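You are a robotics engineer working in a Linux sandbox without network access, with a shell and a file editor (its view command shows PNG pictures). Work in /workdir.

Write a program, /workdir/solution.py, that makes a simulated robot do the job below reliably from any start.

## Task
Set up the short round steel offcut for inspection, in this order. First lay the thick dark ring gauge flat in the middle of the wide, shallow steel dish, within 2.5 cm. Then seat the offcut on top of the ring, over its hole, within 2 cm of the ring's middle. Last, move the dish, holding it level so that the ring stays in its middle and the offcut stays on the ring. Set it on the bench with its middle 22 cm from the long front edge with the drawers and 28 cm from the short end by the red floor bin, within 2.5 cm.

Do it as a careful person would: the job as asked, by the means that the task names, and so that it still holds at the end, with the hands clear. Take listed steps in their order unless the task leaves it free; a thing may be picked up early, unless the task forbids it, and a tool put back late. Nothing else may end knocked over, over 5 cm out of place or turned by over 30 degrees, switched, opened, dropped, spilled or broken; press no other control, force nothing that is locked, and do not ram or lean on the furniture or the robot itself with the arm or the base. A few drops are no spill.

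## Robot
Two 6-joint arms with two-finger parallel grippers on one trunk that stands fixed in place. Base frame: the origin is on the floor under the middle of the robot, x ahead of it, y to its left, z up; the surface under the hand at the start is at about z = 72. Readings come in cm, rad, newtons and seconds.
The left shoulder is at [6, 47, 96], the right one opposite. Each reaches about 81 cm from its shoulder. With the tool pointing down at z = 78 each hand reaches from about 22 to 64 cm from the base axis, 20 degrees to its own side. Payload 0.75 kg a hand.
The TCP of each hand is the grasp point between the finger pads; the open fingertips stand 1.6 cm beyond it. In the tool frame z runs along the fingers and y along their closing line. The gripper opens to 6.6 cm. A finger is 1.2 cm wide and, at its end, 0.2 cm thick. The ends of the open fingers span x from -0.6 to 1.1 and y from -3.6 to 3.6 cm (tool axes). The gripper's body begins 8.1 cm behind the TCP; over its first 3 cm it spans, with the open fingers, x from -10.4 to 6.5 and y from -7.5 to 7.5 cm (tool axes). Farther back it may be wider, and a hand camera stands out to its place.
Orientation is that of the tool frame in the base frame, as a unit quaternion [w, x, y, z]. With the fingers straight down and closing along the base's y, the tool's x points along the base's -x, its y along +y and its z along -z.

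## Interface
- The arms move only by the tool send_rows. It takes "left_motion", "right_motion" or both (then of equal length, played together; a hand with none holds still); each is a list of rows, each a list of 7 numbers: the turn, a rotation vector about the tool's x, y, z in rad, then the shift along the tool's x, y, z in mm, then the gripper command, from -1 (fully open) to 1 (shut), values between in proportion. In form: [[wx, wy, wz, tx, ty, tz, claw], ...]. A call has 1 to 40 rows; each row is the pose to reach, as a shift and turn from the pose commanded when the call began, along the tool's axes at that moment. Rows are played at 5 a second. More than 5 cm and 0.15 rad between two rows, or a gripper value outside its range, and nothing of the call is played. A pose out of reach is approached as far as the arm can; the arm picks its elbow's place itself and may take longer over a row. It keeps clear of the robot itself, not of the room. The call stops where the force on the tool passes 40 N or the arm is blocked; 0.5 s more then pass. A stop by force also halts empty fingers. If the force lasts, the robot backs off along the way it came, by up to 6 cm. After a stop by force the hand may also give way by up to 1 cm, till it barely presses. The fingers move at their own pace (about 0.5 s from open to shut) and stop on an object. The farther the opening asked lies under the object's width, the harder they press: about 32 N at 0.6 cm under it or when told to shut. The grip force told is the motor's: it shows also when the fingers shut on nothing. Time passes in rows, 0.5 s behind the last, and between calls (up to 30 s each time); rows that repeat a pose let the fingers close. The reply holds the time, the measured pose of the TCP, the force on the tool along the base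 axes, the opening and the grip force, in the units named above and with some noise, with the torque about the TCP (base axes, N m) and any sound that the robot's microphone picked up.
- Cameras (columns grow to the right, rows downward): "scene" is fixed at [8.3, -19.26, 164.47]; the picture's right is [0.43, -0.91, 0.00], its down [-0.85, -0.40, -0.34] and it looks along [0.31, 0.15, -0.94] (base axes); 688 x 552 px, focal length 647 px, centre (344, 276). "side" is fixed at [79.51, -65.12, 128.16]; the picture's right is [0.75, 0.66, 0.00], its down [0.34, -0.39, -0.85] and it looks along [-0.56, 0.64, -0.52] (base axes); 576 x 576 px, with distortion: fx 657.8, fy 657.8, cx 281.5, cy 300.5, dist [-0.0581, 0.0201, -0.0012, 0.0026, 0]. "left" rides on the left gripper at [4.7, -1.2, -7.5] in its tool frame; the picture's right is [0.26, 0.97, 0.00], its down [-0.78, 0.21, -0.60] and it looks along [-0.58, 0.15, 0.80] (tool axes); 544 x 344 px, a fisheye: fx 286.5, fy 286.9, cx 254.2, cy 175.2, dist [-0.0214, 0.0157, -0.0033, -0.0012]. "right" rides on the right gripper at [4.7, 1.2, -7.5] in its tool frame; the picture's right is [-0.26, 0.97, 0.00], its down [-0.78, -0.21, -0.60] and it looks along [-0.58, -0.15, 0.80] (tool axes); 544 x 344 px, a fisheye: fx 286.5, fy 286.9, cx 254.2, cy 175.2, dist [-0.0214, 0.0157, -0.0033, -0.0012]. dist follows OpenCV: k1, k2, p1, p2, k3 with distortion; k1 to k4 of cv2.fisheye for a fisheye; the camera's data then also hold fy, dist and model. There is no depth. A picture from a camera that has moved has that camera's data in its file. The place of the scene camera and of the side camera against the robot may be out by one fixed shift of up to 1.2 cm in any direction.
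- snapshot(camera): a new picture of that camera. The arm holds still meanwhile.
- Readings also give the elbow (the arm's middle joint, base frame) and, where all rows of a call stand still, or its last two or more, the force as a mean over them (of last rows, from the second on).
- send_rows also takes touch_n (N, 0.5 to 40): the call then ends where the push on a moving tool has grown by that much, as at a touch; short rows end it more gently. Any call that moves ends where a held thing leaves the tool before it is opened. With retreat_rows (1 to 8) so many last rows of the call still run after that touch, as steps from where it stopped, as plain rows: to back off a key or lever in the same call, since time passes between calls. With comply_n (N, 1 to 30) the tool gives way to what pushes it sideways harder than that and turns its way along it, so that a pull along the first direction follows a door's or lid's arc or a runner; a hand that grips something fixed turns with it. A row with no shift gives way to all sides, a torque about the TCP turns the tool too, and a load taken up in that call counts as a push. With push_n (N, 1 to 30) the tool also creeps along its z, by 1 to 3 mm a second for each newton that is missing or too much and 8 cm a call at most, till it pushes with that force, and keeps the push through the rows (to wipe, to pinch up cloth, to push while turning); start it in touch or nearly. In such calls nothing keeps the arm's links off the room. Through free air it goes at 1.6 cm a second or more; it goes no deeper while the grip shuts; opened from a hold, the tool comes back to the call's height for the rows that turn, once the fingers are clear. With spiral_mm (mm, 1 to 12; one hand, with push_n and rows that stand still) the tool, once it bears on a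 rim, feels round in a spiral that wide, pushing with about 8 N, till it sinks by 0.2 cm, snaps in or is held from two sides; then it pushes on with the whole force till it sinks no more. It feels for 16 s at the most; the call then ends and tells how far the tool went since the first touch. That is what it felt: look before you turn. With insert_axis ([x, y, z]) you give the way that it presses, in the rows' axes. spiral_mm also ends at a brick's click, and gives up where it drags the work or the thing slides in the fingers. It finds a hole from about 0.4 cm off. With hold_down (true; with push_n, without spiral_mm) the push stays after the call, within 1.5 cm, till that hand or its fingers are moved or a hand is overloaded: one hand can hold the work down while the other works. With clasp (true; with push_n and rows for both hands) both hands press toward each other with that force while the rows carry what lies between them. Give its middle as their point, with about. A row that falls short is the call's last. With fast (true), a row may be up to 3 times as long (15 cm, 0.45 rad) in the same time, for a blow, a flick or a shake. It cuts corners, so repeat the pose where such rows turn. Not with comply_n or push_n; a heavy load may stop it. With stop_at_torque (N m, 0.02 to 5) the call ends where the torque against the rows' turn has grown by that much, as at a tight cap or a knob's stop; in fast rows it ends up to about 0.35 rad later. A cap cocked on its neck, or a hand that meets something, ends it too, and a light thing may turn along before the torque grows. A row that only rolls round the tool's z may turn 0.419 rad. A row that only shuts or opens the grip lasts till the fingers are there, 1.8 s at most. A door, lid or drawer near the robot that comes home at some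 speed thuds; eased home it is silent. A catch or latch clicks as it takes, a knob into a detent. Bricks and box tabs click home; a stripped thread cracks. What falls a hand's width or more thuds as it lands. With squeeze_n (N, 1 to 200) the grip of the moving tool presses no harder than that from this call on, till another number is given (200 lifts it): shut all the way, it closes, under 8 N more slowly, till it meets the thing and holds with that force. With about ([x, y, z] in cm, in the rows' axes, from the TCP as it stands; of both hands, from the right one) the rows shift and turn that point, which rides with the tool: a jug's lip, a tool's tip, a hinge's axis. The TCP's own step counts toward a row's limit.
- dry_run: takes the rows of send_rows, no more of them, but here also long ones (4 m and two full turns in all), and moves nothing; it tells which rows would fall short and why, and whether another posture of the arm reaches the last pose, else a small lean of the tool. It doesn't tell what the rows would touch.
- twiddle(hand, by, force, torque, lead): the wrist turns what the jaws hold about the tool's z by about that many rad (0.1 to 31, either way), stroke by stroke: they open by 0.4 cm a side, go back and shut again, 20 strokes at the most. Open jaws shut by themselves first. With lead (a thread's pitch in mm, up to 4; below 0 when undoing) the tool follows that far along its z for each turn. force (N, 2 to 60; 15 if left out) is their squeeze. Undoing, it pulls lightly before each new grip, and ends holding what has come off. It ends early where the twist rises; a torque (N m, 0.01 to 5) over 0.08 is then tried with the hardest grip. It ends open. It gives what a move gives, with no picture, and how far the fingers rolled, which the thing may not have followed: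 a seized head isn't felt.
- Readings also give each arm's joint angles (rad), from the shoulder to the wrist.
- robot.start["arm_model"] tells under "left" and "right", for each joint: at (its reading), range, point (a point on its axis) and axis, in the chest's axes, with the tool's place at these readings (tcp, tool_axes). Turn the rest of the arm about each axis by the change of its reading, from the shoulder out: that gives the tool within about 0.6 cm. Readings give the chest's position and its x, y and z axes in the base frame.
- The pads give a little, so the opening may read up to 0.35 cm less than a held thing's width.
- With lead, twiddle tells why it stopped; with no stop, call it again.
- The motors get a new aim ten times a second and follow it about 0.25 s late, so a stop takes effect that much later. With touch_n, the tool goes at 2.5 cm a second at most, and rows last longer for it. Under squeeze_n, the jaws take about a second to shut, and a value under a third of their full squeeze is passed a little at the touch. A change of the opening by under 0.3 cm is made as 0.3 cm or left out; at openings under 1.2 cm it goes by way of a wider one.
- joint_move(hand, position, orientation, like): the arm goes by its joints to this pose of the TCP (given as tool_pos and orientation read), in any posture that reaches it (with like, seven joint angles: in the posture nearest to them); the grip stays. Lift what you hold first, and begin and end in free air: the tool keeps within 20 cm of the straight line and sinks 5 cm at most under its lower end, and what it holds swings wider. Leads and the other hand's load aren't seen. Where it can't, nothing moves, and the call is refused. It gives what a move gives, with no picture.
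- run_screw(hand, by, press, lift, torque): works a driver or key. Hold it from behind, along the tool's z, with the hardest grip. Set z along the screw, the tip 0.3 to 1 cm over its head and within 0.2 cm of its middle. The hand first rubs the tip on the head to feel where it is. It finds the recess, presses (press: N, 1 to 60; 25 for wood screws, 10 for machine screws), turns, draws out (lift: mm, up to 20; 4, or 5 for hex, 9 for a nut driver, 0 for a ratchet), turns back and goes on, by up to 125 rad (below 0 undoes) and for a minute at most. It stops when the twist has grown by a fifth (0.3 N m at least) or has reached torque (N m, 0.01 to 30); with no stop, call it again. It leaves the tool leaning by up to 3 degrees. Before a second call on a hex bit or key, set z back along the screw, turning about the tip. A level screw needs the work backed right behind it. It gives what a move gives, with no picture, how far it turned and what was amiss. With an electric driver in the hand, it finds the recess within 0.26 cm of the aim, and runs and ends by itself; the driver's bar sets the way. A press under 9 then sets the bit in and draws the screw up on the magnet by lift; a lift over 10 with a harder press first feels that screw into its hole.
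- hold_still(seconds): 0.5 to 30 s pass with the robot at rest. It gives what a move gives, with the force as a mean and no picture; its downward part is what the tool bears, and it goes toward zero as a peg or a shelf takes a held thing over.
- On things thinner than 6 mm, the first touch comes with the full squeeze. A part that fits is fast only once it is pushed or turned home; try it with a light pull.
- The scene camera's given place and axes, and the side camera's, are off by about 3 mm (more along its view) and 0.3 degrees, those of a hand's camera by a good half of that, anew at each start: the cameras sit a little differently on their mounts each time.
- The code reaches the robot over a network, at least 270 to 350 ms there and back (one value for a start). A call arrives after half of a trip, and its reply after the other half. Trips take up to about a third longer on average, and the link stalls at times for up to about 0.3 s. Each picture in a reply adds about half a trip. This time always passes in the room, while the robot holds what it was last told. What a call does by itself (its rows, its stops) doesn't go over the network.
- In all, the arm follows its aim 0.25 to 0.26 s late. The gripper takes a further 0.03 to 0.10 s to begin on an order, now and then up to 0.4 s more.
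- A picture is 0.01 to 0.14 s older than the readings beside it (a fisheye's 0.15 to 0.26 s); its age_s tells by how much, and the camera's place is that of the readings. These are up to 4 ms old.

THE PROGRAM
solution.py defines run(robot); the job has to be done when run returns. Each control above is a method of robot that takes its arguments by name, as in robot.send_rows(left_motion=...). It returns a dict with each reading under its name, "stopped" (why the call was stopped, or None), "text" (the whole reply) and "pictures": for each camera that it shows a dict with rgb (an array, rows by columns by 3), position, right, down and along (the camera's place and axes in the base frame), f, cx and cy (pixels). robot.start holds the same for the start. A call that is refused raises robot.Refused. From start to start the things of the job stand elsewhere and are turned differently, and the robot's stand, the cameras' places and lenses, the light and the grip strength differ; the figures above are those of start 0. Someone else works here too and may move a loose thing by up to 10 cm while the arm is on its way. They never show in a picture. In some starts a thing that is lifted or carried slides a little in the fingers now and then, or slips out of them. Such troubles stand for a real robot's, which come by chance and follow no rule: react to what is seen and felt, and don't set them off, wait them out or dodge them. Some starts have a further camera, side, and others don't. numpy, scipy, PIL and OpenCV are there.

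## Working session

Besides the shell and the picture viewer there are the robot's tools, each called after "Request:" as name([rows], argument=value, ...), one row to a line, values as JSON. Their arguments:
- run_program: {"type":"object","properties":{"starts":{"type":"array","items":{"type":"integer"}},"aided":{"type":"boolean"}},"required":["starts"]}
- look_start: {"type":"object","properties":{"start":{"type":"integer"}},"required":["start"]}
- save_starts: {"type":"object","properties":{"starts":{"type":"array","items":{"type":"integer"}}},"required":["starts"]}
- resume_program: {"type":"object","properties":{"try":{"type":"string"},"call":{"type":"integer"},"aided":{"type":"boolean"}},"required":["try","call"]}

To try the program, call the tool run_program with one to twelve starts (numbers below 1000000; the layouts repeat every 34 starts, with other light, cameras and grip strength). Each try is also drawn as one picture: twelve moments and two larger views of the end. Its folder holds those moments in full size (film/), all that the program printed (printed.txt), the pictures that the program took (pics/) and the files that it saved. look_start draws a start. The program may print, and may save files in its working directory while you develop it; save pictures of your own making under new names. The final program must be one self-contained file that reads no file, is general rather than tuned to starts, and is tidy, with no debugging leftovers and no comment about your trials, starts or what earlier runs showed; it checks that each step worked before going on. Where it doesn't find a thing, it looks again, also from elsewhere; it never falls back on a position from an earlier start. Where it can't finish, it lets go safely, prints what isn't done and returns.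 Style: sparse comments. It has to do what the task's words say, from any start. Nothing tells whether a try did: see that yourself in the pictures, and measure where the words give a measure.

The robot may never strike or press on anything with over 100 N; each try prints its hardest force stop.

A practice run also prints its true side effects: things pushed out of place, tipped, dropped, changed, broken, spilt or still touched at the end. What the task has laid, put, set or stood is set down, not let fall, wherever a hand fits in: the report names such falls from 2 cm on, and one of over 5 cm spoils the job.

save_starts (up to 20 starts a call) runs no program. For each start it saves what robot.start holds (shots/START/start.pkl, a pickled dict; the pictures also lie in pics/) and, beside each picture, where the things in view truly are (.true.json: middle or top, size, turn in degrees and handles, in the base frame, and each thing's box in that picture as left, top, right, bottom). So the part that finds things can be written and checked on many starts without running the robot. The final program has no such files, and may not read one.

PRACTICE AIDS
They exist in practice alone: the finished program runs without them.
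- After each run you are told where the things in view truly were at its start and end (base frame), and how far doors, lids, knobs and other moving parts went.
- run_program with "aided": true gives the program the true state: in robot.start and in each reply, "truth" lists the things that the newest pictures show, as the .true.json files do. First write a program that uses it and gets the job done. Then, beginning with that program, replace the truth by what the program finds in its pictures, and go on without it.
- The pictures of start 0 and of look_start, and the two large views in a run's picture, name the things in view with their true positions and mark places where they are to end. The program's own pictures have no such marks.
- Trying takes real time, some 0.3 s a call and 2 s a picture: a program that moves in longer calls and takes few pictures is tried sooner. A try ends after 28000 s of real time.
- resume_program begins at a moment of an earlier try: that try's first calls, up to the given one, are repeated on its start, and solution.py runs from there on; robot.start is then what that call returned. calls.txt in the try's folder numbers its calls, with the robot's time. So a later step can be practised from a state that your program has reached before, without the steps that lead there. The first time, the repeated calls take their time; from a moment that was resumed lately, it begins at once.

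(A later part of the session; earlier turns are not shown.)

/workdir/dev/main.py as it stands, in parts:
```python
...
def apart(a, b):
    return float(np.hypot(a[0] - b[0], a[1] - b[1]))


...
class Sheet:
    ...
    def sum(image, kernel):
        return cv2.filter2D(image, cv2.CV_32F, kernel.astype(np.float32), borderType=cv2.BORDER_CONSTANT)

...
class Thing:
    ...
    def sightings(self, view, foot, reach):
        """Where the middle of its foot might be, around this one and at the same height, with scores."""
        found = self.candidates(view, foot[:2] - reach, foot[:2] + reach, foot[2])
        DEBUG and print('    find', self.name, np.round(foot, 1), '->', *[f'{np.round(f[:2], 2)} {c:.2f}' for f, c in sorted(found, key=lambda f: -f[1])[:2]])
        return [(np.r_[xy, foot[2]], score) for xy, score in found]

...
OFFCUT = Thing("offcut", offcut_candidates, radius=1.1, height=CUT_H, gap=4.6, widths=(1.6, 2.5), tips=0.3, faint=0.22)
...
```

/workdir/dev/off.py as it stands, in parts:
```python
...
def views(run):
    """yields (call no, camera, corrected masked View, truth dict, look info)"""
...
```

```bash
cd /workdir/dev && sed -n 420,820p main.py
```

```text
    rows, columns = np.indices(sharp.shape)
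    slopes = np.linspace(-0.14, 0.14, 57)
    fit = []
    for slope in slopes:
        pixels = np.dstack([columns, rows + slope * (columns - columns.mean())])
        fit.append(sample(sharp, pixels).sum(1) / np.maximum(sample(seen, pixels).sum(1), 14 / step))
    fit = np.array(fit, np.float32)
    cells = np.argwhere((fit == cv2.dilate(fit, np.ones((113, 13)))) & (fit > 0.5))
    DEBUG and print('    edges', [(float(round(low[axis] + step * c[1], 1)), float(round(slopes[c[0]], 3)), round(float(fit[tuple(c)]), 2)) for c in cells])
    if not len(cells):
        return None
    k, row = peak_of(fit, tuple(cells[np.argmax(inward * cells[:, 1])]))
    point, normal = (low + high) / 2, np.full(2, -np.interp(k, range(len(slopes)), slopes))
    point[axis], normal[axis] = low[axis] + step * row, 1
    return point, inward * normal / np.linalg.norm(normal)


# Things

@dataclass(frozen=True)
class Thing:
    name: str
    candidates: Callable
    radius: float
    height: float
    gap: float  # opening of the fingers on the way in
    widths: tuple  # openings that mean it is held
    tips: float  # height of the fingertips over its foot
    seat: float = 0.0  # height at which it bears another thing
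    room: float = 0.0  # how far from its middle that thing may lie
    faint: float = 0.35  # least score that confirms it where it was seen before
    axis: float = None  # heading of its axis, if it is not upright
    tippings: tuple = ()  # ways to right it, in degrees: the fingers' lean before and after, and their side lean after

    def sightings(self, view, foot, reach):
        """Where the middle of its foot might be, around this one and at the same height, with scores."""
        found = self.candidates(view, foot[:2] - reach, foot[:2] + reach, foot[2])
        DEBUG and print('    find', self.name, np.round(foot, 1), '->', *[f'{np.round(f[:2], 2)} {c:.2f}' for f, c in sorted(found, key=lambda f: -f[1])[:2]])
        return [(np.r_[xy, foot[2]], score) for xy, score in found]

    def find(self, view, foot, reach, least):
        foot, score = max(self.sightings(view, foot, reach), key=lambda sighting: sighting[1], default=(None, 0))
        return foot if score >= least else None

    def track(self, view, foot):
        """Where it lies now, or None; a faint match counts only close to where it was."""
        found = self.find(view, foot, 3.0, 0.6)
        return self.find(view, foot, 1.0, self.faint) if found is None else found

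    def like(self, other):
        return (self.name, self.height) == (other.name, other.height)

    def held_by(self, arm):
        return arm.claw == 1 and self.widths[0] < arm.opening < self.widths[1]

    def outline(self, foot):
        rim = (self.radius + 0.1) * np.c_[circle(36), np.zeros(36)]
        return foot + np.r_[rim, rim + self.height * UP]


DISH = Thing("dish", dish_candidates, radius=7.5, height=4.2, gap=3.4, widths=(0.08, 1.2), tips=1.65,
             seat=FLOOR_H, room=FLOOR_R - 0.5)
RING = Thing("ring", ring_candidates, radius=RING_R, height=RING_H, gap=FULL_OPENING, widths=(4.5, 5.6), tips=0.45,
             seat=RING_H, room=RING_R)
BEDDED_RING = replace(RING, candidates=bedded_ring_candidates)
OFFCUT = Thing("offcut", offcut_candidates, radius=1.1, height=CUT_H, gap=4.6, widths=(1.6, 2.5), tips=0.3, faint=0.22)
LYING = [Thing("offcut", partial(lying_candidates, LYING_R, CUT_H, axis), radius=1.25, height=2 * LYING_R, gap=3.6,
               widths=(1.0, 2.7), tips=0.3, faint=0.45, axis=axis, tippings=((-30, 20, 0), (20, -30, 0)))
         for axis in HEADING_STEP * np.arange(12)]
TILTED = [replace(RING, candidates=partial(tilted_ring_candidates, axis), radius=2.8, height=2 * RING_R, tips=1.7,
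                  axis=axis, tippings=((-25, 15, 0), (-5, 35, 0), (15, -25, 0)))
          for axis in HEADING_STEP * np.arange(24)]
BY_FACES = dict(gap=4.4, widths=(2.0, 2.9), tips=3.0, tippings=[(a, a, b) for a in (-15, 0, 15) for b in (38, -38)])
BESIDE_DISH = replace(DISH, seat=0.0, room=19.0)
STACK = (DISH, RING, OFFCUT)


# Arms

class Arm:
    """One arm. Its places are those of the bench map: the readings set right by 'error'.

    That error follows from the 'skew' (offsets of the joints, of the tool and of the map),
    which a Kalman filter learns from the hand's pictures.
    """

    def __init__(self, robot, side, bench):
        self.robot, self.side, self.bench = robot, side, bench
        self.model = {k: np.array(v, float) for k, v in robot.start["arm_model"][side].items()}
        self.chest = np.array(robot.start["chest position"], float)
        self.shoulder = self.chest + self.model["point"][1]
        self.skew, self.doubt, self.sure = np.zeros(16), np.diag(SKEW_SPREAD ** 2), False
        self.slack, self.claw, self.easy_reach = np.zeros(7), -1.0, 50.0
        self.read(robot.start)

    def read(self, reply):
        w, *xyz = reply[self.side + "_orientation"]
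        self.read_axes = Rotation.from_quat([*xyz, w]).as_matrix()
        self.read_place = np.array(reply[self.side + "_tool_pos"], float)
        self.joints = np.array(reply[self.side + "_joint angles"], float)
        self.opening, self.force = reply[self.side + "_opening"], reply[self.side + "_force"]
        self.error = self.sensitivity(self.joints) @ self.skew

    @property
    def axes(self):
        return turn(self.error[:3]) @ self.read_axes

    @property
    def angles(self):
        heading, side, lean = Rotation.from_matrix(self.axes @ DOWN).as_euler("ZXY")
        bearing = self.bearing(self.point())
        return np.array([bearing + (heading - bearing + np.pi) % (2 * np.pi) - np.pi, -lean, side])

    def point(self, at=TCP):
        return self.read_place + self.error[3:] + at @ self.axes.T

    def bearing(self, place):
        return np.arctan2(*(place[:2] - self.shoulder[:2])[::-1])

    def forward(self, joints):
        R, t, axes, points = np.eye(3), self.chest, [], []
        for axis, point, angle in zip(self.model["axis"], self.model["point"], joints - self.model["at"]):
            axes.append(R @ axis)
            points.append(t + R @ point)
            R = R @ turn(axis * angle)
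            t = points[-1] - R @ point
        tcp = t + R @ self.model["tcp"]
        jacobian = np.c_[np.cross(axes, tcp - np.array(points)), WRIST_BACK * np.array(axes)].T
        return tcp, R @ self.model["tool_axes"].T, jacobian

    def sensitivity(self, joints):
        _, R, J = self.forward(joints)
        return np.c_[np.r_[J[3:] / WRIST_BACK, J[:3]], np.kron(np.eye(2), R), np.eye(6)[:, 3:]]

    def solve(self, place, axes, joints):
        for _ in range(2):
            tcp, R, J = self.forward(joints)
            miss = np.r_[place - tcp, WRIST_BACK * turn_of(axes @ R.T)]
            joints = joints + J.T @ np.linalg.solve(J @ J.T + 0.3 * np.eye(6), miss)
        return joints

    def strain(self, place, angles, at, heavy=False):
        """How awkward a pose is; infinite if out of reach or too near the robot's platform."""
        R = orientation(angles)
        tcp = place - R @ at
        wrist = tcp - self.skew[-3:] - WRIST_BACK * R[:, 2] - self.shoulder
        body = tcp - self.skew[-3:] + BODY @ R.T
        room = np.maximum(body[:, 0] - PLATFORM_X, body[:, 2] - PLATFORM_TOP - 3).min()
        reach, radius = np.linalg.norm(wrist), np.hypot(*wrist[:2])
        if reach > WRIST_REACH or radius < 19 or room < 0.8:
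            return np.inf
        fingers = complex(*R[:2, 2]) / complex(*wrist[:2]) * radius
        forearm = np.arctan2(wrist[2], radius) - np.arccos(reach / ARM_LENGTH)
        bend = forearm - np.arctan2(R[2, 2], fingers.real) + 0.7 * abs(fingers.imag)  # a straight wrist may flip over
        return (0.06 * max(reach - self.easy_reach + 10 * heavy, 25 - reach, 0) ** 2 + 0.3 * max(3.5 - room, 0) ** 2
                + 130 * max(0.26 - bend, 0) ** 2 + 0.3 * abs(angles[0] - self.bearing(tcp)))

    def play(self, rows, **options):
        try:
            reply = self.robot.send_rows(**{self.side + "_motion": np.array(rows, float).tolist()}, **options)
        except self.robot.Refused as refusal:
            raise Setback(f"the {self.side} arm refused a move: {refusal}") from refusal
        before = self.joints
        self.read(reply)
        self.doubt[:13, :13] += np.diag((0.15 * SKEW_SPREAD[:13]) ** 2) * min(np.abs(self.joints - before).max(), 1)
        if reply["stopped"]:
            self.slack[:] = 0
            self.easy_reach -= 2 * ("force" in reply["stopped"])
            raise Setback(f"the {self.side} arm {reply['stopped']}")

    def follow(self, path):
        """Goes through poses, commanding each joint beyond its dead band the way that it moves."""
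        tcp, R, _ = self.forward(self.joints)
        offset, twist = tcp - self.read_place, R @ self.read_axes.T
        first, lead = self.joints, self.slack.copy()
        origin, frame, _ = self.forward(first + lead)
        joints, held, rows = first, first.copy(), []
        for place, axes in path:
            for _ in range(2):
                error = self.sensitivity(joints) @ self.skew
                joints = self.solve(place - error[3:] + offset, twist @ turn(-error[:3]) @ axes, joints)
            moves = np.abs(joints - held) > 0.0015
            lead[moves] = (np.sign(joints - held) * DEAD_BAND / 2)[moves]
            held[moves] = joints[moves]
            tcp, R, _ = self.forward(held + lead)
            rows.append([*turn_of(frame.T @ R), *(10 * (tcp - origin) @ frame), self.claw])
        self.play(rows + rows[-1:] * 2)
        DEBUG and _LOG.append(('follow', (self.side, len(path), first, held.copy(), self.slack.copy(), lead.copy(), self.joints), None))
        stuck = np.abs(self.joints - first) < 0.003
        lag = held + lead - self.joints
        self.slack = np.where(stuck, np.clip(lag, -DEAD_BAND / 2, DEAD_BAND / 2), lead)
        if abs(self.force[2]) > 17:  # a straining shoulder is not urged any harder
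            self.slack[1] = lag[1]

    def go(self, place, angles=None, at=TCP, pace=2.6, within=0.5, tries=2):
        """Takes the tool's point 'at' straight to a place, by so many cm a row."""
        place = np.array(place, float)
        angles = self.angles if angles is None else np.array(angles, float)
        for _ in range(6):
            start, begin = self.point(at), self.angles
            way, swing = np.linalg.norm(place - start), np.linalg.norm(angles - begin)
            if not tries or (way < within and swing < 0.02 + 0.04 * within):
                return
            count = int(max((way + swing * np.linalg.norm(at)) / pace, swing / min(0.085, 0.06 * pace))) + 1
            path = []
            for share in np.arange(1, min(count, 36) + 1) / count:
                axes = orientation(begin + share * (angles - begin))
                path.append((start + share * (place - start) - axes @ at, axes))
            self.follow(path)
            tries -= count <= 36
            DEBUG and print('  go', self.side, np.round(place, 1), np.round(np.degrees(angles)), 'miss', np.round(self.point(at) - place, 2), np.round(np.degrees(self.angles - angles), 1))

    def fingers(self, opening):
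        self.claw = 1 - 2 * opening / FULL_OPENING
        self.play([[0, 0, 0, 0, 0, 0, self.claw]] * 3)

    def touch_down(self, force):
        self.play([[0, 0, 0, 0, 0, 0, self.claw]] * 6, push_n=force, insert_axis=(-UP @ self.axes).tolist())

    def back_off(self, z, pace=2.6):
        """Draws back along the fingers till the hand is that high."""
        along = self.axes[:, 2]
        if self.point()[2] < z - 1:
            self.go(self.point() + along * (z - self.point()[2]) / along[2], pace=pace, tries=1)

    def travel(self, place, angles, at=TCP):
        """Goes to a pose by way of a safe height."""
        tcp = np.array(place) - orientation(angles) @ at
        if apart(tcp, self.point()) > 3 or abs(angles[0] - self.angles[0]) > 0.3:
            self.back_off(TRAVEL_Z)
            self.unflip()
            self.go([*tcp[:2], max(tcp[2], TRAVEL_Z)], angles, tries=1)
        self.go(place, angles, at, within=1.2)

    def unflip(self):
        """Turns the wrist back if it has flipped over."""
        if abs(self.joints[4]) > 2:
            bearing = self.bearing(self.point())
            place = self.shoulder + 33 * level(bearing)
            x, y, z, w = Rotation.from_matrix(orientation((bearing, 0.5, 0))).as_quat()
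            with suppress(self.robot.Refused):
                self.read(self.robot.joint_move(hand=self.side, position=place.tolist(), orientation=[w, x, y, z],
                                                like=[bearing, 0, 0, 2.2, 0, 0.6, 0]))
            self.slack[:] = 0

    def park(self):
        place = self.shoulder + (30, np.sign(self.shoulder[1]) * 14, 0)
        if np.linalg.norm(self.point() - place) > 5:
            self.travel(place, (self.bearing(place), 0, 0))

    def inspect(self, place):
        """A picture of this place on the bench from above, or None if the hand can't get there."""
        at = np.array([-4.2, 0.0, 17.0])
        headings = self.bearing(place) + np.radians(range(-90, 91, 30))
        poses = [(heading, lean, 0) for heading in headings for lean in (-0.2, 0, 0.2, 0.4)]
        costs = [self.strain(place, angles, at) + 5 * (angles[1] + 0.2) ** 2 for angles in poses]
        if np.isinf(min(costs)):
            return None
        self.travel(place, poses[np.argmin(costs)], at)
        return self.look()

    def look(self):
        """A picture from the hand, set right by the bench map; it also corrects the hand's pose."""
        view = View(self.robot.snapshot(camera=self.side)["pictures"][self.side])
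        for sign in (1, -1):
            finger = (FINGER + (0, self.opening / 2, 0)) * (1, sign, 1)
            view = view.without(self.read_place + finger @ self.read_axes.T)
        A = self.sensitivity(self.joints)
        doubt = A @ self.doubt @ A.T + np.diag(np.repeat([0.005, 0.1], 3) ** 2)
        near, far = np.repeat([0.015, 0.3], 3), np.repeat([0.05, 1.0], 3)
        for spread in (near, far)[0 if (np.diag(doubt) < near ** 2).all() else 1:]:
            error = self.bench.locate(view, self.read_place, self.error, spread)
            self.sure = error is not None
            if self.sure:
                DEBUG and print('    news', np.round(np.degrees((error - self.error)[:3]), 1), np.round((error - self.error)[3:], 2))
                gain = self.doubt @ A.T @ np.linalg.inv(doubt)
                self.skew = self.skew + gain @ (error - self.error)
                self.doubt = self.doubt - gain @ A @ self.doubt
                self.error = A @ self.skew
                break
        view = view.moved(self.error, self.read_place)
        DEBUG and HOOK(self, view)
        return view


class Balance:
    """Follows how the dish turns in the pinch, by where the hand's camera sees the ring in it."""

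    PIVOT = np.array([0.0, 0.0, 1.3])

    def __init__(self, arm, view, at, ring_top):
        disc = np.mgrid[-3.2:3.2:0.2, -3.2:3.2:0.2, :1].reshape(3, -1).T
        points = ring_top + disc[np.linalg.norm(disc, axis=1) < 3.2]
        pattern = self.detail(view, points[None])[0]
        self.arm, self.at, self.pattern = arm, at, pattern[pattern != 0]
        self.points = (points[pattern != 0] - arm.point(self.PIVOT)) @ arm.axes

    @staticmethod
    def detail(view, points):
        return sample(view.free * np.tanh((blur(view.grey, 1.0) - blur(view.grey, 4.0)) / 0.1), view.project(points))

    def measure(self):
        """The droop and the dish's foot in tool axes; None if the ring isn't recognised."""
        view = self.arm.look()
        spins = np.moveaxis(np.radians(np.mgrid[-20:21, :1, -15:16]), 0, -1)[:, 0]
        points = self.points @ turn(spins.reshape(-1, 3)).transpose(0, 2, 1)
        seen = self.detail(view, self.arm.point(self.PIVOT + points))
        fit = seen @ self.pattern / (np.linalg.norm(seen, axis=1) * np.linalg.norm(self.pattern) + 1e-6)
        spin = spins.reshape(-1, 3)[fit.argmax()]
        DEBUG and print('    droop', np.degrees(spin).round(), round(float(fit.max()), 2), len(self.pattern), self.arm.opening)
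        self.pattern = (self.pattern + seen[fit.argmax()]) / 2
        return (spin[0], self.PIVOT + turn(spin) @ (self.at - self.PIVOT)) if fit.max() > 0.3 else None


# The job

@dataclass
class Move:
    """One hand's trip with a thing; 'at' is the middle of the thing's foot in tool axes."""
    arm: Arm
    thing: Thing
    source: np.ndarray
    target: np.ndarray
    at: np.ndarray
    take: tuple
    put: tuple
    cost: float


class Job:
    def __init__(self, robot):
        self.robot, self.bench = robot, BenchMap()
        self.arms = [Arm(robot, side, self.bench) for side in ("left", "right")]
        self.edges, self.goal, self.clutter = [], None, None
        self.places, self.kinds = {}, {}
        self.upset, self.seated = set(), False  # what may have tipped over; whether the offcut was put on the ring
        self.refuted, self.failed_grips = [], []

    def overview(self):
        for arm in self.arms:
            arm.park()
        scene = View(self.robot.snapshot(camera="scene")["pictures"]["scene"])
        self.bench.add(scene)
        return scene

    def measure_edge(self, poses, **where):
        """A bench edge on which two pictures of the left hand agree."""
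        arm, edges = self.arms[0], []
        for place, heading in poses:
            arm.travel(place, (heading, 0, 0))
            view = arm.look()
            if not arm.sure:
                continue
            self.bench.add(view)
            edge = find_edge(view, **where)
            if edge is None:
                continue
            for other in edges:
                if abs((edge[0] - other[0]) @ edge[1]) < 0.7:
                    return np.mean([edge, other], axis=0)
            edges.append(edge)
        raise Setback("an edge of the bench can't be made out")

    def find_goal(self):
        self.overview()
        over_end = [((34, 8, 94), -0.2), ((38, 16, 92), 1.2), ((42, 20, 90), 1.4), ((36, 18, 94), -0.2)]
        over_front = [((42, 14, 89), -3.0), ((45, 18, 90), -2.9), ((42, 10, 88), -3.2), ((46, 22, 88), -2.6)]
        end = self.measure_edge(over_end, low=(28.0, 22.0), high=(56.0, 56.0), axis=1, inward=-1)
        front = self.measure_edge(over_front, low=(8.0, -4.0), high=(34.0, 28.0), axis=0, inward=1)
        goal = np.linalg.solve([front[1], end[1]], [front[0] @ front[1] + FROM_FRONT, end[0] @ end[1] + FROM_END])
        DEBUG and print(" goal", goal)
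        self.edges, self.goal = [front, end], np.r_[goal, BENCH_Z]

    def can_lie(self, thing, foot):
        """Whether the thing would be on the bench, and on or beside each of those that belong under it."""
        for holder in takewhile(lambda other: other.name != thing.name, STACK):
            base = self.places.get(holder.name)
            if base is not None:
                on_it = apart(foot, base) < holder.room and foot[2] > base[2] + 1
                beside = apart(foot, base) > holder.room + thing.radius - 0.8
                if not (on_it or beside):
                    return False
        return all((foot[:2] - point) @ inward > 0 for point, inward in self.edges)

    def sightings_on(self, holder, thing, view):
        if holder.name not in self.places:
            return []
        seat = self.places[holder.name] + holder.seat * UP
        return [found for found in thing.sightings(view, seat, holder.room) if apart(found[0], seat) < holder.room]

    def spot(self, view, middle, reach):
        """Notes what the view shows of the things not found yet."""
        # The dish's floor, seen through the ring's hole, looks much like a seated offcut.
        ways = [[(DISH, None, 0.4)],
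                [(RING, None, 0.5), (BEDDED_RING, DISH, 0.5)],
                [(OFFCUT, None, 0.5), (OFFCUT, DISH, 0.5), (OFFCUT, RING, 0.45 if self.seated else 0.65)]]
        if "ring" in self.upset and not view.fisheye:
            ways[1] += [(kind, holder, 0.48) for kind in TILTED for holder in (DISH, BESIDE_DISH)]
        if "offcut" in self.upset and view.fisheye:
            ways.append([(kind, holder, 0.6) for kind in LYING for holder in (None, DISH)])
        for options in ways:
```

```bash
cd /workdir/dev && sed -n 820,1199p main.py
```

```text
        for options in ways:
            name, best = options[0][0].name, 0
            if name in self.places and self.can_lie(self.kinds[name], self.places[name]):
                continue
            self.places.pop(name, None)
            for kind, holder, least in options:
                refuted = [place for other, place in self.refuted if other.like(kind) and not view.fisheye]
                found = self.sightings_on(holder, kind, view) if holder else kind.sightings(view, middle, reach)
                for foot, score in found:
                    if score - least > best and self.can_lie(kind, foot) and all(apart(foot, p) > 1 for p in refuted):
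                        self.places[name], self.kinds[name], best = foot, kind, score - least

    def survey(self):
        """Finds the three things, with the hands' cameras where the scene camera doesn't show them."""
        scene = self.overview()
        last, self.places = self.places, {}
        self.spot(scene, np.r_[(BENCH_LOW + BENCH_HIGH) / 2, BENCH_Z], (BENCH_HIGH - BENCH_LOW) / 2)
        aims = [place[:2] for name, place in last.items() if name not in self.places]
        aims += [self.places["dish"][:2]] if last and "dish" in self.places else []
        aims += [(x, y) for y in (-18, -34, -50, -64, -2, 14, 28) for x in (34, 52)]
        for aim in aims:
            if len(self.places) == 3:
                break
            aim = np.r_[aim, BENCH_Z]
            arm = min(self.arms, key=lambda arm: apart(arm.shoulder, aim))
            self.make_room(arm)
            view = arm.inspect(aim)
            if view is not None:
                if arm.sure:
                    self.bench.add(view)
                self.spot(view, aim, 13)
        for thing in STACK:
            if thing.name not in self.places:
                self.refuted.clear()
                raise Missing(f"the {thing.name} can't be found")
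            scene = scene.without(thing.outline(self.places[thing.name]))
        self.clutter = find_clutter(scene)
        DEBUG and print(' survey', {t: np.round(p, 1).tolist() for t, p in self.places.items()})

    def obstacles(self, thing):
        """The ground plan of all that might be in the way of this thing."""
        mine, points = self.places[thing.name], [self.clutter]
        for other in STACK:
            foot = self.places[other.name]
            on_it = apart(foot, mine) < thing.radius and foot[2] >= mine[2]
            if not on_it and foot[2] + other.height > mine[2] + 0.5:
                points.append(other.outline(foot)[:, :2])
        return cKDTree(np.concatenate(points))

    @staticmethod
    def crowding(obstacles, thing, a, b):
        return max(thing.radius + 1.5 - obstacles.query(np.linspace(a[:2], b[:2], 20))[0].min(), 0)

    @staticmethod
    def headings(arm, thing, foot, lean, side, at, obstacles, taking):
        """The headings that the hand might have with the thing at this place, and what each costs."""
        headings = HEADING_STEP * (np.rint(arm.bearing(foot) / HEADING_STEP) + np.arange(-8, 9))
        sides, heavy = {side, side + np.sign(side) * MOST_DROOP}, thing is DISH and taking
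        costs = np.max([[arm.strain(foot, (h, lean, s), at, heavy) for h in headings] for s in sides], axis=0)
        if taking or foot[2] < BENCH_Z + 1:
            fingers = [(0, s * (thing.gap / 2 + out), z) for s in (1, -1) for out, z in ((0.3, 1.6), (2, -2))] - at
            room = obstacles.query([(foot + fingers @ orientation((h, lean, side)).T)[:, :2] for h in headings])[0]
            costs += (np.maximum(2.5 - room, 0) ** 2).sum(1)
        return headings, costs

    def plan(self, arm, thing, source, target, obstacles, tipping=False):
        """The easiest way for this arm to take a thing from one place to another; its cost may be infinite."""
        if thing is DISH:
            grips = [(0, 0, side, side) for side in (WALL_SLOPE, -WALL_SLOPE)]
        elif tipping:
            grips = np.radians([(before, after, 0, side) for before, after, side in thing.tippings])
        else:
            grips = [(lean, lean, 0, 0) for lean in np.radians(range(-30, 31, 5))]
        moves = []
        for take_lean, put_lean, side, put_side in grips:
            depth = thing.tips + 0.5 + 0.3 * abs(np.sin(take_lean))
            at = (0, 0, 1.1) + (0, np.sign(side) * WALL_R, -depth) @ orientation((0, take_lean, side))
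            takes, take_costs = self.headings(arm, thing, source, take_lean, side, at, obstacles, True)
            puts, put_costs = self.headings(arm, thing, target, put_lean, put_side, at, obstacles, False)
            take_costs += [1.5 * self.failed_grips.count((arm, thing.name, heading)) for heading in takes]
            if tipping:
                askew = takes - thing.axis - (put_side != 0) * np.pi / 2
                face_down = (thing.name == "ring") * np.cos(askew) * (put_lean - take_lean) < 0
                take_costs[face_down | (np.abs(np.sin(askew)) > 0.1)] = np.inf
            swing = (0.5 if thing is DISH else 0.1) * np.abs(takes[:, None] - puts)
            leaning = 12 * take_lean ** 2 + 8 * (take_lean > EASY_LEAN)
            cost = take_costs[:, None] + put_costs + swing + leaning
            i, j = np.unravel_index(cost.argmin(), cost.shape)
            take, put = (takes[i], take_lean, side), (puts[j], put_lean, put_side)
            moves.append(Move(arm, thing, source, target, at, take, put, cost[i, j]))
        return min(moves, key=lambda move: move.cost)

    def stops(self):
        """Places on the bench that both hands may reach."""
        xs = [max(self.goal[0] + dx, PLATFORM_X + 13) for dx in (-10, -4, 2)]
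        return [np.array([x, y, BENCH_Z]) for x in xs for y in (-16, -10, -4, 2, 8)]

    def stand_up(self, thing):
        """The move that tips a thing onto its face on the open bench, or first takes it there."""
        source, obstacles = self.places[thing.name], self.obstacles(thing)
        outward = source - self.places["dish"]
        if thing in TILTED and abs(level(thing.axis) @ outward) < 0.82 * np.hypot(*outward[:2]):
            thing = replace(thing, **BY_FACES)  # the dish's wall may be in the way beside it
        free = [stop for stop in self.stops() if obstacles.query(stop[:2])[0] > 8] or self.stops()
        ways = [(arm, stop) for arm in self.arms for stop in free]
        moves = [self.plan(arm, thing, source, stop + TIPPED_LIFT * UP, obstacles, True) for arm, stop in ways]
        cramped = source[2] > BENCH_Z or obstacles.query(source[:2])[0] < 5 or min(move.cost for move in moves) > 12
        if thing in LYING and cramped:
            moves = [self.plan(arm, thing, source, stop, obstacles) for arm, stop in ways]
        best = min(moves, key=lambda move: move.cost + 0.02 * apart(source, move.target))
        if np.isinf(best.cost):
            raise Setback(f"the {thing.name} is out of reach")
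        DEBUG and print('route', best.arm.side, 'lying', np.round(best.source), np.round(best.target, 1), np.round(np.degrees([best.take, best.put])).astype(int).tolist(), round(best.cost, 1))
        return best

    def route(self, thing, target):
        """The first move toward the target: straight there, or to a free place for the other hand."""
        source, obstacles = self.places[thing.name], self.obstacles(thing)

        def easiest(a, b):
            move = min((self.plan(arm, thing, a, b, obstacles) for arm in self.arms), key=lambda move: move.cost)
            move.cost += 0.5 * self.crowding(obstacles, thing, a, b) if thing is DISH else 0
            return move

        best = easiest(source, target)
        least = best.cost
        for stop in self.stops():
            way = apart(source, stop) + apart(stop, target)
            detour = 4 + 5 * self.crowding(obstacles, thing, stop, stop) + 0.02 * way
            if detour < least and apart(source, stop) > 5:
                first = easiest(source, stop)
                total = detour + first.cost + easiest(stop, target).cost
                if total < least:
                    best, least = first, total
        if np.isinf(least):
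            raise Setback(f"the {thing.name} or its place is out of reach")
        DEBUG and print('route', best.arm.side, thing.name, np.round(best.source), np.round(best.target), np.round(np.degrees([best.take, best.put])).astype(int).tolist(), round(least, 1))
        return best

    def make_room(self, arm):
        self.arms[1 - self.arms.index(arm)].park()

    def pick(self, move):
        arm, thing = move.arm, move.thing
        clear = thing.height - thing.tips + 1.0

        def approach(back):
            arm.go(move.source, move.take, move.at + (0, 0, back), pace=1.2, within=0.15)

        def sight(needed):
            view = arm.look()
            close = view.place[2] < move.source[2] + 14
            misleading = thing.axis is not None and (close or thing.name == "ring")
            foot = move.source if misleading else thing.track(view, move.source)
            if foot is None and needed:
                self.refuted.append((thing, move.source))
                raise Setback(f"the {thing.name} is not where it was")
            if foot is not None and (needed or thing is not DISH or apart(foot, move.source) > 1):
                move.source = foot
            return (move.source - arm.point(move.at)) @ arm.axes

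        self.make_room(arm)
        arm.claw = 1 - 2 * thing.gap / FULL_OPENING
        arm.travel(move.source, move.take, move.at + (0, 0, clear + 7))
        miss = sight(True)
        for _ in range(3):
            if np.hypot(*miss[:2]) > 0.5 or miss[2] > clear + 1:
                approach(clear)
                if np.hypot(*sight(True)[:2]) > 0.5:
                    approach(clear)
            approach(0)
            miss = sight(False)
            DEBUG and print('  off', np.round(miss, 2))
            if np.abs(miss).max() < 0.35:
                break
        if np.abs(miss).max() > 0.7:
            raise Setback(f"the fingers don't get around the {thing.name}")
        move.at = move.at + miss * (1, 0, 1)
        arm.fingers(0)
        self.upset.add(thing.name)
        DEBUG and print("  gripped", thing.name, arm.opening)
        if not thing.held_by(arm):
            self.refuted.append((thing, move.source))
            raise Setback(f"the fingers missed the {thing.name}")

    @staticmethod
    def check_hold(move):
        """Makes sure of the grip and notes how the thing lies in it; gives the picture."""
        arm, thing = move.arm, move.thing
        if not thing.held_by(arm):
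            raise Setback(f"the {thing.name} slipped out")
        view = arm.look()
        foot = thing.find(view, arm.point(move.at), 1.2, 0.3) if thing.axis is None else None
        if foot is not None:
            DEBUG and print('  slid', np.round((foot - arm.point()) @ arm.axes - move.at, 2), arm.opening)
            move.at = (foot - arm.point()) @ arm.axes
        return view

    def convey(self, move, place, angles):
        """Takes the ring or the offcut over a place, low, but clear of the dish's rim."""
        arm, start = move.arm, move.arm.point(move.at)
        path = np.linspace(start[:2], place[:2], 41)
        from_dish = np.linalg.norm(path - self.places["dish"][:2], axis=1)
        near = np.flatnonzero(from_dish < DISH.radius + move.thing.radius + 4)
        if from_dish.max() < DISH.room:
            legs = [(xy, max(start[2], place[2]) - BENCH_Z + 1.0) for xy in (start, place)]
        elif not len(near):
            legs = [(start, LOW_LIFT), (place, LOW_LIFT)]
        else:
            legs = [(start, LOW_LIFT), (path[near[0]], LOW_LIFT)] if near[0] else []
            legs += [(path[near[0]], HIGH_LIFT), (place, HIGH_LIFT)]
        for k, (xy, lift) in enumerate(legs):
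            share = apart(xy, start) / max(apart(place, start), 1e-6)
            turned = arm.angles + share * (angles - arm.angles)
            arm.go([*xy[:2], BENCH_Z + lift], turned, move.at, pace=1.2 if k else 0.5, within=0.3)
            if k == 0:
                self.check_hold(move)

    def aim(self, move, holder):
        """Hovers with the held thing right over its place, on the holder as it stands now; gives that place."""
        arm, target = move.arm, move.target
        foot = None if holder is None else self.places[holder.name]
        for attempt in range(6):
            view = self.check_hold(move).without(move.thing.outline(arm.point(move.at)))
            if holder is not None:
                foot = holder.track(view, foot)
                if foot is None:
                    raise Setback(f"the {holder.name} is not where it was")
                target = move.target + foot - self.places[holder.name]
            miss = arm.point(move.at) - target
            if np.hypot(*miss[:2]) < 0.2 + 0.1 * attempt and miss[2] < 1.5:
                return target
            if np.hypot(*miss[:2]) > 1.2:
                arm.go(target + miss[2] * UP, move.put, move.at, pace=0.8, within=0.3)
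            arm.go(target + 0.9 * UP, move.put, move.at, pace=0.8, within=0.15)
        raise Setback(f"the {move.thing.name} doesn't get to its place")

    def course(self, move, start):
        """Places and headings for the dish. It swerves round what lies in its way, or else goes a little higher."""
        count, obstacles = int(apart(start, move.target) / 12) + 2, self.obstacles(DISH)
        line, headings = np.linspace(start, move.target, count), np.linspace(move.take[0], move.put[0], count)
        swerves = np.outer((0, -2, 2, -4, 4, -6, 6), np.cross(UP, move.target - start) / apart(start, move.target))
        stations = line.copy()
        for k in range(1, count - 1):
            costs = [self.crowding(obstacles, DISH, line[k - 1] + swerve, line[k + 1] + swerve)
                     + 0.2 * move.arm.strain(line[k] + swerve, (headings[k], 0, move.take[2]), move.at)
                     + 0.2 * np.linalg.norm(swerve) for swerve in swerves]
            stations[k] += swerves[np.argmin(costs)]
        crowded = [self.crowding(obstacles, DISH, a, b) > 2.2 for a, b in zip(stations, stations[1:])]
        hops = np.r_[False, crowded] | np.r_[crowded, False]
        DEBUG and print('course', np.round(stations[:, :2]).tolist(), hops * 1)
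        return zip(stations + np.outer(DISH_LIFT + hops * DISH_HOP, UP), headings)

    def carry(self, move):
        """Takes the dish over its place, just clear of the bench, leaning the hand to keep it level."""
        arm, at, view = move.arm, move.at, move.arm.look()
        start = arm.point(at)
        balance = Balance(arm, view, at, start + self.places["ring"] - self.places["dish"] + RING_H * UP)
        sign = np.sign(move.take[2])
        lean = sign * MOST_DROOP / 3
        try:
            for place, heading in self.course(move, start):
                for _ in range(3):
                    pace = 0.9 if apart(place, arm.point(at)) > 3 else 0.35
                    arm.go(place, (heading, 0, move.take[2] + lean), at, pace=pace, within=0.35)
                    found = balance.measure()
                    if found is None or not DISH.held_by(arm) or sign * found[0] > MOST_DROOP + 0.07:
                        raise Setback("the dish has shifted in the fingers")
                    droop, at = found
                    lean, before = sign * np.clip(sign * droop, 0, MOST_DROOP), lean
                    if abs(lean - before) < 0.04 and np.linalg.norm(arm.point(at) - place) < 0.7:
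                        break
        finally:
            foot = arm.point(at)
            arm.go([*foot[:2], min(foot[2], BENCH_Z + LANDING_LIFT)], None, at, pace=0.35, within=0.3, tries=1)

    def put(self, move, target):
        """Lowers the held thing till it stands."""
        arm = move.arm
        arm.go(target + 0.1 * UP, (arm.angles[0], *move.put[1:]), move.at, pace=0.35, tries=1)
        for force in (1.5, 3, 5):
            arm.touch_down(force)
            DEBUG and print('  down', np.round(arm.point(move.at) - target, 2))
            if arm.point(move.at)[2] < target[2] + 0.4:
                break
        DEBUG and arm.look()
        self.places[move.thing.name] = arm.point(move.at)

    def put_back(self, move):
        """Sets the held thing down where it came from, or else right below."""
        if move.thing is not DISH:
            with suppress(Setback):
                self.convey(move, move.source, move.take)
                return self.put(move, move.source)
        with suppress(Setback):
            if move.thing.held_by(move.arm):
                self.put(move, np.r_[move.arm.point(move.at)[:2], BENCH_Z])

    def transfer(self, move, holder):
        arm, thing = move.arm, move.thing
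        try:
            self.pick(move)
            if thing is DISH:
                self.carry(move)
                self.put(move, move.target)
            else:
                self.convey(move, move.target, move.put)
                self.put(move, self.aim(move, holder))
                if thing.name == "offcut":
                    self.seated = holder is BEDDED_RING
                self.upset.discard("ring")
        except Setback:
            self.failed_grips.append((arm, thing.name, move.take[0]))
            if thing.held_by(arm):
                self.put_back(move)
            raise
        finally:
            if arm.claw == 1:
                arm.fingers(thing.gap)
            arm.back_off(BENCH_Z + 9, pace=1.0)
            DEBUG and arm.look()

    def open_steps(self):
        """For each step not done: what to move, where to, onto what, and its words."""
        dish, ring, offcut = (self.places.get(name) for name in ("dish", "ring", "offcut"))

        def near(a, b, limit):
            return a is not None and b is not None and apart(a, b) < limit

        steps = []
        if not near(ring, dish, 1.8) or self.kinds["ring"] in TILTED:
            steps.append((self.kinds.get("ring"), DISH, "lay the ring in the middle of the dish"))
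        if not near(offcut, ring, 1.5) or self.kinds["offcut"] is not OFFCUT:
            steps.append((self.kinds.get("offcut"), BEDDED_RING, "seat the offcut on the ring"))
        if not near(dish, self.goal, 1.6):
            steps.append((DISH, None, "move the dish to its place"))
        return steps

    def uphill(self):
        """The way from the dish's middle to where it will be pinched, from which it sags."""
        heading, side = 0, 1
        with suppress(Setback):
            heading, _, side = self.route(DISH, self.goal).take
        return -np.sign(side) * orientation((heading, 0, 0))[:, 1]

    def advance(self):
        """Looks at the bench and makes the next move; False if none is left."""
        if self.goal is None:
            self.find_goal()
        self.survey()
        for thing, holder, _ in self.open_steps():
            target = self.goal if holder is None else self.places[holder.name] + holder.seat * UP
            if thing is OFFCUT:
                target += SEAT_OFFSET * self.uphill()
            move = self.route(thing, target) if thing.axis is None else self.stand_up(thing)
            self.transfer(move, holder if move.target is target else None)
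            return True
        return False


def run(robot):
    job, setbacks = Job(robot), []
    for _ in range(ROUNDS):
        try:
            if not job.advance():
                break
            setbacks.clear()
        except Setback as setback:
            print(f"Setback: {setback}.")
            setbacks.append(setback)
            if len(setbacks) == RETRIES or sum(isinstance(s, Missing) for s in setbacks) == SEARCHES:
                break
    for arm in job.arms:
        with suppress(Setback):
            arm.park()
    left = [words for _, _, words in job.open_steps()]
    print("Not done: " + "; ".join(left) + "." if left else "Done.")


DEBUG = 0
```

```bash
cd /workdir/dev && cat off.py tail.py exp_d.py build.py crop.py brief.py; ls ../runs | tail -30
```

```text
import pickle,sys,numpy as np,cv2,importlib.util
sys.path.insert(0,'/workdir/dev')
import main as M
from util import save,grid
def log(run):
    import glob
    d=sorted(glob.glob(f'/workdir/runs/{run}*'),key=len)[0]
    return pickle.load(open(d+'/log.pkl','rb'))
def views(run):
    """yields (call no, camera, corrected masked View, truth dict, look info)"""
    L=log(run); n=0; out=[]
    for k,(name,kw,o) in enumerate(L):
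        if name in('start','look','follow'): continue
        n+=1
        if name!='snapshot': continue
        v=M.View(o['pictures'][kw['camera']]); info=None
        T={t['name'].split()[-1]:t for t in o.get('truth',[])}
        if kw['camera']!='scene' and k+1<len(L) and L[k+1][0]=='look':
            info=L[k+1][1]
            for s in (1,-1):
                v=v.without(info['place']+((M.FINGER+(0,info['opening']/2,0))*(1,s,1))@info['axes'].T)
            v=v.moved(info['error'],info['place'])
        out.append((n,kw['camera'],v,T,info))
    return out
def top(v,lo,hi,z=72,step=0.12):
    lo=np.array(lo,float);shape=tuple(((np.array(hi)-lo)/step).astype(int))
    im,seen=v.flat(v.rgb,lo,shape,step,z)
    im=im*(0.45+0.55*seen[...,None])
    return im.astype(np.uint8)[::-1,::-1].copy()


import pickle as _pk, traceback as _tb
_LOG = []
_run = run
class _Rec:
    def __init__(s, r):
        s.r = r; s.start = r.start if 'arm_model' in r.start else {**_pk.load(open('/workdir/shots/7/start.pkl', 'rb')), **r.start}
        s.Refused = r.Refused; s.n = 0; s.T = {}; s.tilt = 0; s.bench = None; s.note(s.start)
    def note(s, o):
        T = {t['name'].split()[-1]: (t['centre'], t.get('tilt')) for t in o.get('truth', []) if t['name'].split()[-1] in ('gauge', 'dish', 'offcut')}
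        for t in o.get('truth', []):
            if 'bench top' in t['name']: s.bench = t.get('top') or t.get('centre')
        new = {k: v for k, v in T.items() if s.T.get(k) != v}
        s.T.update(T)
        if 'dish' in T: s.tilt = max(s.tilt, T['dish'][1])
        return new
    def __getattr__(s, name):
        def call(**kw):
            o = getattr(s.r, name)(**kw); s.n += 1
            _LOG.append((name, kw, o))
            if name == 'send_rows':
                ex = [l for l in o['text'].split('\n') if not l.startswith(('left_', 'right_', 'chest', 'clock', 'stops so far')) and 'joints allow' not in l]
                if ex or o['stopped']: print('  !! call', s.n, o['stopped'], ex)
            if name == 'snapshot': print('  [%d %s]' % (s.n, kw['camera']), s.note(o) or '')
            return o
        return call
def HOOK(arm, view):
    _LOG.append(('look', dict(side=arm.side, error=arm.error.copy(), place=arm.read_place, axes=arm.read_axes, opening=arm.opening, sure=arm.sure), None))
DEBUG = 1
def run(robot):
    import sys, io
    out = sys.stdout; sys.stdout = open('dbg.txt', 'w')
    _LOG.append(('start', {}, robot.start)); R = _Rec(robot)
    try: globals().get('experiment', _run)(R)
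    except Exception: _tb.print_exc(file=sys.stdout); _tb.print_exc(limit=-1, file=out)
    try:
        T = R.T; d = lambda a, b: round(apart(a, b), 1)
        print('RESULT ring', d(T['gauge'][0], T['dish'][0]), 'offcut', d(T['gauge'][0], T['offcut'][0]), 'tilt', T['offcut'][1], 'goal', d(T['dish'][0], (R.bench[0] - 13, R.bench[1] + 72)), 'most dish tilt', R.tilt)
    except Exception as e: print('no result', repr(e))
    sys.stdout.close(); sys.stdout = out
    _pk.dump(_LOG, open('log.pkl', 'wb'))
    for l in open('dbg.txt'):
        if not l.startswith((' ', 'plan', 'route')): print(l.rstrip()[:160])

def experiment(R):
    import zlib
    seed = zlib.crc32(R.start['pictures']['scene']['rgb'].tobytes()); rnd = np.random.default_rng(seed)
    aim, calls = Job.aim, []
    def aim2(self, move, holder):
        target = aim(self, move, holder)
        if holder is BEDDED_RING:
            calls.append(1)
            if len(calls) == 1:
                a = rnd.uniform(0, 6.28); print('mis-seat', round(np.degrees(a)))
                target = np.r_[self.places['ring'][:2] + 2.95 * np.array([np.cos(a), np.sin(a)]), target[2]]
                move.arm.go(target + 0.8 * UP, None, move.at, pace=0.8, within=0.15)
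        return target
    Job.aim = aim2
    if TRUTH_FED:
        note, jobs, init = R.note, [], Job.__init__
        def note2(o):
            for t in o.get('truth', []):
                if t['name'].endswith('offcut'): R.cut = t
            return note(o)
        R.note = note2
        def init2(self, r): init(self, r); jobs.append(self)
        Job.__init__ = init2
        def cands(axis, view, low, high, foot):
            t = R.cut; job = jobs[0]
            if t['tilt'] < 60 or abs(np.sin(axis - np.radians(t['yaw'] + 90))) > np.sin(np.radians(7.6)) or abs(t['centre'][2] - 1 - foot) > 0.6: return []
            if 'ring' in job.places: R.shift = job.places['ring'][:2] - R.T['gauge'][0][:2]
            xy = np.array(t['centre'][:2]) + R.shift
            return [(xy, 0.9)] if (xy > low).all() and (xy < high).all() else []
        LYING[:] = [replace(k, candidates=partial(cands, k.axis)) for k in LYING]
    adv = Job.advance
    def advance(self):
        if self.goal is None: self.overview(); self.goal = np.array([40.0, 9, 72])
        if len(calls) > 1: return False
        return adv(self)
    Job.advance = advance
    _run(R)
TRUTH_FED = False
lines=[l for l in open('/workdir/dev/main.py') if 'DEBUG' not in l]
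open('/workdir/solution.py','w').write(''.join(lines).rstrip()+'\n')
"""crop.py out half run:call[:key] ... -> top views around a thing"""
import sys,off,numpy as np,cv2,main as M
from PIL import Image
out,half=sys.argv[1],float(sys.argv[2]); ims=[]; cache={}
for a in sys.argv[3:]:
    p=a.split(':'); run,call=p[0],int(p[1]); key=p[2] if len(p)>2 else 'gauge'
    if run not in cache: cache[run]=off.views(run)
    last=None
    for n,cam,v,T,info in cache[run]:
        if key in T: last=np.array(T[key]['centre'])
        if n==call: break
    c=last; px=v.project(c); d=np.linalg.norm(c-v.place); h=half*v.lens['f']/d
    g=np.linspace(-h,h,300); im=cv2.remap(v.rgb,(px[0]+g[None]+0*g[:,None]).astype('f4'),(px[1]+g[:,None]+0*g[None]).astype('f4'),cv2.INTER_CUBIC).clip(0,255).astype('u1')
    cv2.putText(im,a,(2,12),0,0.45,(255,255,0),1); ims.append(im)
while len(ims)%4 and len(ims)>4: ims.append(0*ims[0])
Image.fromarray(np.vstack([np.hstack(ims[i:i+4]) for i in range(0,len(ims),4)])).save(out)
import sys,glob,re
for d in sorted(glob.glob(f'/workdir/runs/{sys.argv[1]}_*'),key=lambda d:int(d.split('start')[1])):
    print('==',d.split('/')[-1]); dr=[]
    for l in open(d+'/dbg.txt'):
        if l.startswith('    droop'): w=l.replace('[',' ').replace(']',' ').split(); dr.append('%d/%s'%(float(w[1]),w[4][1:])); continue
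        if l.startswith(('route','Look','RESULT','Not','Trace')) :
            if dr: print('     droop',' '.join(dr)); dr=[]
            print('  ',re.sub(r'\s+',' ',l)[:125])
032_start17
032_start41
032_start46
032_start50
032_start56
032_start82
033_start41
033_start46
033_start50
033_start56
033_start80
033_start82
034_start41
034_start46
034_start50
034_start56
034_start80
034_start82
035_start36
035_start37
035_start42
035_start43
035_start47
035_start51
035_start60
036_start38
036_start41
036_start46
036_start56
036_start59
```

```bash
cd /workdir/dev && cat > ev_floor.py <<'EOF'
import sys,glob,off,numpy as np,main as M,pickle,os
from multiprocessing import Pool
def one(run):
    out=[]
    try: V=off.views(run)
    except Exception as e: return out
    T={}
    for n,cam,v,t,info in V:
        T.update(t)
        if not all(k in T for k in('dish','gauge','offcut')): continue
        if 'dish' not in t: continue
        d,g,c=(np.array(T[k]['centre']) for k in('dish','gauge','offcut'))
        if d[2]>74.3: continue
        if cam!='scene' and (info is None or info['opening']<3 or v.place[2]<86 or M.apart(v.place,d)>16): continue
        seat=np.r_[d[:2],72+M.FLOOR_H]
        on=M.apart(c,d)<6 and c[2]<75 and T['offcut']['tilt']<20
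        f=[(p,s) for p,s in M.OFFCUT.sightings(v,seat,5.8) if M.apart(p,seat)<5.8 and M.apart(p,g)>2.83]
        good=max([s for p,s in f if M.apart(p,c)<1.8],default=0) if on else None
        bad=max([s for p,s in f if not(on and M.apart(p,c)<1.8)],default=0)
        out.append((run,n,cam,good,bad))
    return out
if __name__=='__main__':
    runs=[os.path.basename(d) for d in sorted(glob.glob('/workdir/runs/*')) if os.path.exists(d+'/log.pkl') and int(os.path.basename(d)[:3])>=20]
    with Pool(os.cpu_count()) as p: R=sum(p.map(one,runs),[])
    for cam in('scene','hand'):
        r=[x for x in R if (x[2]=='scene')==(cam=='scene')]
        print(cam,len(r),'true',[(x[0],x[1],round(x[3],2)) for x in r if x[3] is not None])
        print(' false',[(x[0],x[1],round(x[4],2)) for x in sorted(r,key=lambda x:-x[4])[:10]])
EOF
nproc; time python3 ev_floor.py`true` 2>&1 | tail -20
```

```text
2
scene 605 true []
 false [('027_start82', 89, np.float64(0.68)), ('035_start43', 77, np.float64(0.67)), ('031_start82', 108, np.float64(0.67)), ('022_start39', 106, np.float64(0.55)), ('022_start39', 48, np.float64(0.45)), ('025_start63', 67, np.float64(0.43)), ('027_start83', 3, np.float64(0.31)), ('031_start80', 15, np.float64(0.31)), ('027_start80', 16, np.float64(0.31)), ('027_start71', 117, np.float64(0.31))]
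hand 1105 true []
 false [('036_start59', 62, np.float64(0.92)), ('025_start63', 69, np.float64(0.88)), ('027_start78', 189, np.float64(0.86)), ('027_start83', 127, np.float64(0.79)), ('027_start70', 117, np.float64(0.6)), ('026_start59', 77, np.float64(0.49)), ('033_start80', 98, np.float64(0.48)), ('033_start80', 64, np.float64(0.46)), ('036_start59', 113, np.float64(0.43)), ('027_start81', 153, np.float64(0.43))]
real	1m12.792s
user	2m9.688s
sys	0m9.488s
```

```bash
cd /workdir/dev && python3 crop.py /tmp/c59.png 9 036_start59:67:dish 036_start59:69:dish 036_start59:75:dish && echo ok
```

```text
ok
```

View /tmp/c59.png

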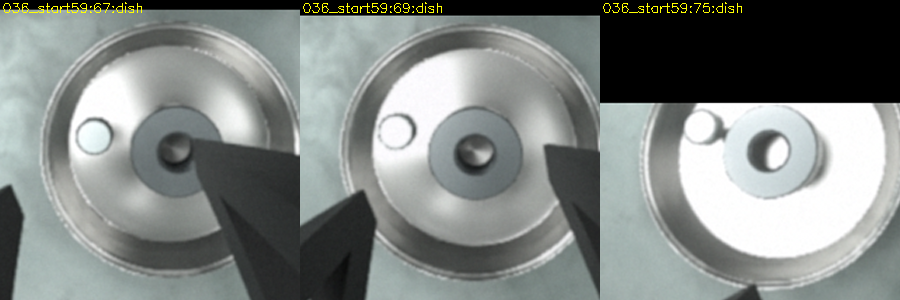

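```bash
cd /workdir && grep -n "offcut'" runs/036_start59/dbg.txt | cut -c1-220 | tail -12; grep -n "find offcut" runs/036_start59/dbg.txt | grep "73.4" | head -30 | cut -c1-150
```

```text
11: survey {'dish': [29.8, -40.4, 72.0], 'ring': [42.1, -11.6, 72.0], 'offcut': [31.5, -9.0, 72.0]}
78: survey {'dish': [29.8, -40.4, 72.0], 'ring': [29.6, -40.4, 73.4], 'offcut': [31.5, -9.0, 72.0]}
103:  [47 right] {'offcut': ([31.1, -10.1, 75.8], 0)}
111:  [51 right] {'offcut': ([29.3, -42.4, 77.6], 0)}
118:  [54 right] {'offcut': ([29.7, -42.4, 77.6], 1)}
129:  [59 right] {'offcut': ([29.2, -44.9, 76.5], 1)}
133:  [62 right] {'offcut': ([28.5, -46.4, 74.1], 180)}
9:    find offcut [ 29.8 -40.4  73.4] -> [ 30.23 -39.35] 0.24 [ 29.98 -41.74] 0.21
76:    find offcut [ 29.8 -40.4  73.4] -> [ 27.45 -44.9 ] 0.11 [ 31.21 -36.32] 0.11
143:    find offcut [ 29.8 -40.4  73.4] -> [ 30.55 -45.91] 0.23 [ 26.73 -44.62] 0.14
150:    find offcut [ 29.8 -40.4  73.4] -> [ 28.59 -45.03] 0.44 [ 28.54 -36.77] 0.25
153:    find offcut [ 29.8 -40.4  73.4] -> [ 29.85 -40.31] 0.44 [ 28.62 -44.76] 0.39
155:    find offcut [ 29.8 -40.4  73.4] -> [ 29.82 -40.36] 0.47 [ 28.47 -44.84] 0.38
157:    find offcut [ 29.8 -40.4  73.4] -> [ 29.8  -40.37] 0.46 [ 28.45 -44.87] 0.36
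159:    find offcut [ 29.8 -40.4  73.4] -> [ 29.89 -40.39] 0.50 [ 28.11 -36.68] 0.31
161:    find offcut [ 29.8 -40.4  73.4] -> [ 29.93 -40.46] 0.51 [ 27.76 -36.88] 0.31
163:    find offcut [ 29.8 -40.4  73.4] -> [ 29.95 -40.57] 0.54 [ 30.6  -40.74] 0.40
165:    find offcut [ 29.8 -40.4  73.4] -> [ 29.93 -40.3 ] 0.44 [ 30.71 -40.59] 0.36
167:    find offcut [ 29.8 -40.4  73.4] -> [ 29.92 -40.23] 0.53 [ 28.9  -45.01] 0.38
169:    find offcut [ 29.8 -40.4  73.4] -> [ 29.72 -40.  ] 0.62 [ 28.89 -44.89] 0.41
171:    find offcut [ 29.8 -40.4  73.4] -> [ 29.68 -39.99] 0.58 [ 28.79 -44.83] 0.44
173:    find offcut [ 29.8 -40.4  73.4] -> [ 28.4 -45.4] 0.46 [ 28.67 -44.88] 0.46
175:    find offcut [ 29.8 -40.4  73.4] -> [ 28.51 -45.35] 0.44 [ 28.68 -44.79] 0.42
181:    find offcut [ 29.8 -40.4  73.4] -> [ 28.6  -44.98] 0.38 [ 28.35 -36.88] 0.18
184:    find offcut [ 29.8 -40.4  73.4] -> [ 28.54 -44.75] 0.38 [ 28.28 -36.31] 0.37
186:    find offcut [ 29.8 -40.4  73.4] -> [ 29.82 -40.65] 0.37 [ 28.49 -44.81] 0.36
188:    find offcut [ 29.8 -40.4  73.4] -> [ 29.98 -40.55] 0.41 [ 28.56 -44.81] 0.38
190:    find offcut [ 29.8 -40.4  73.4] -> [ 29.97 -40.58] 0.43 [ 28.45 -44.86] 0.37
192:    find offcut [ 29.8 -40.4  73.4] -> [ 29.95 -40.43] 0.38 [ 28.46 -44.9 ] 0.36
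194:    find offcut [ 29.8 -40.4  73.4] -> [ 29.95 -40.24] 0.39 [ 28.44 -44.9 ] 0.37
196:    find offcut [ 29.8 -40.4  73.4] -> [ 29.94 -40.2 ] 0.41 [ 28.42 -44.94] 0.35
198:    find offcut [ 29.8 -40.4  73.4] -> [ 28.82 -44.84] 0.34 [ 30.02 -39.93] 0.34
200:    find offcut [ 29.8 -40.4  73.4] -> [ 29.85 -39.87] 0.42 [ 28.71 -44.74] 0.35
202:    find offcut [ 29.8 -40.4  73.4] -> [ 28.34 -45.27] 0.38 [ 28.7 -44.8] 0.38
204:    find offcut [ 29.8 -40.4  73.4] -> [ 28.42 -45.34] 0.38 [ 28.74 -44.84] 0.37
206:    find offcut [ 29.8 -40.4  73.4] -> [ 28.68 -44.8 ] 0.40 [ 28.53 -45.27] 0.39
212:    find offcut [ 29.8 -40.4  73.4] -> [ 34.02 -35.89] 0.18 [ 34.78 -40.13] 0.08
```

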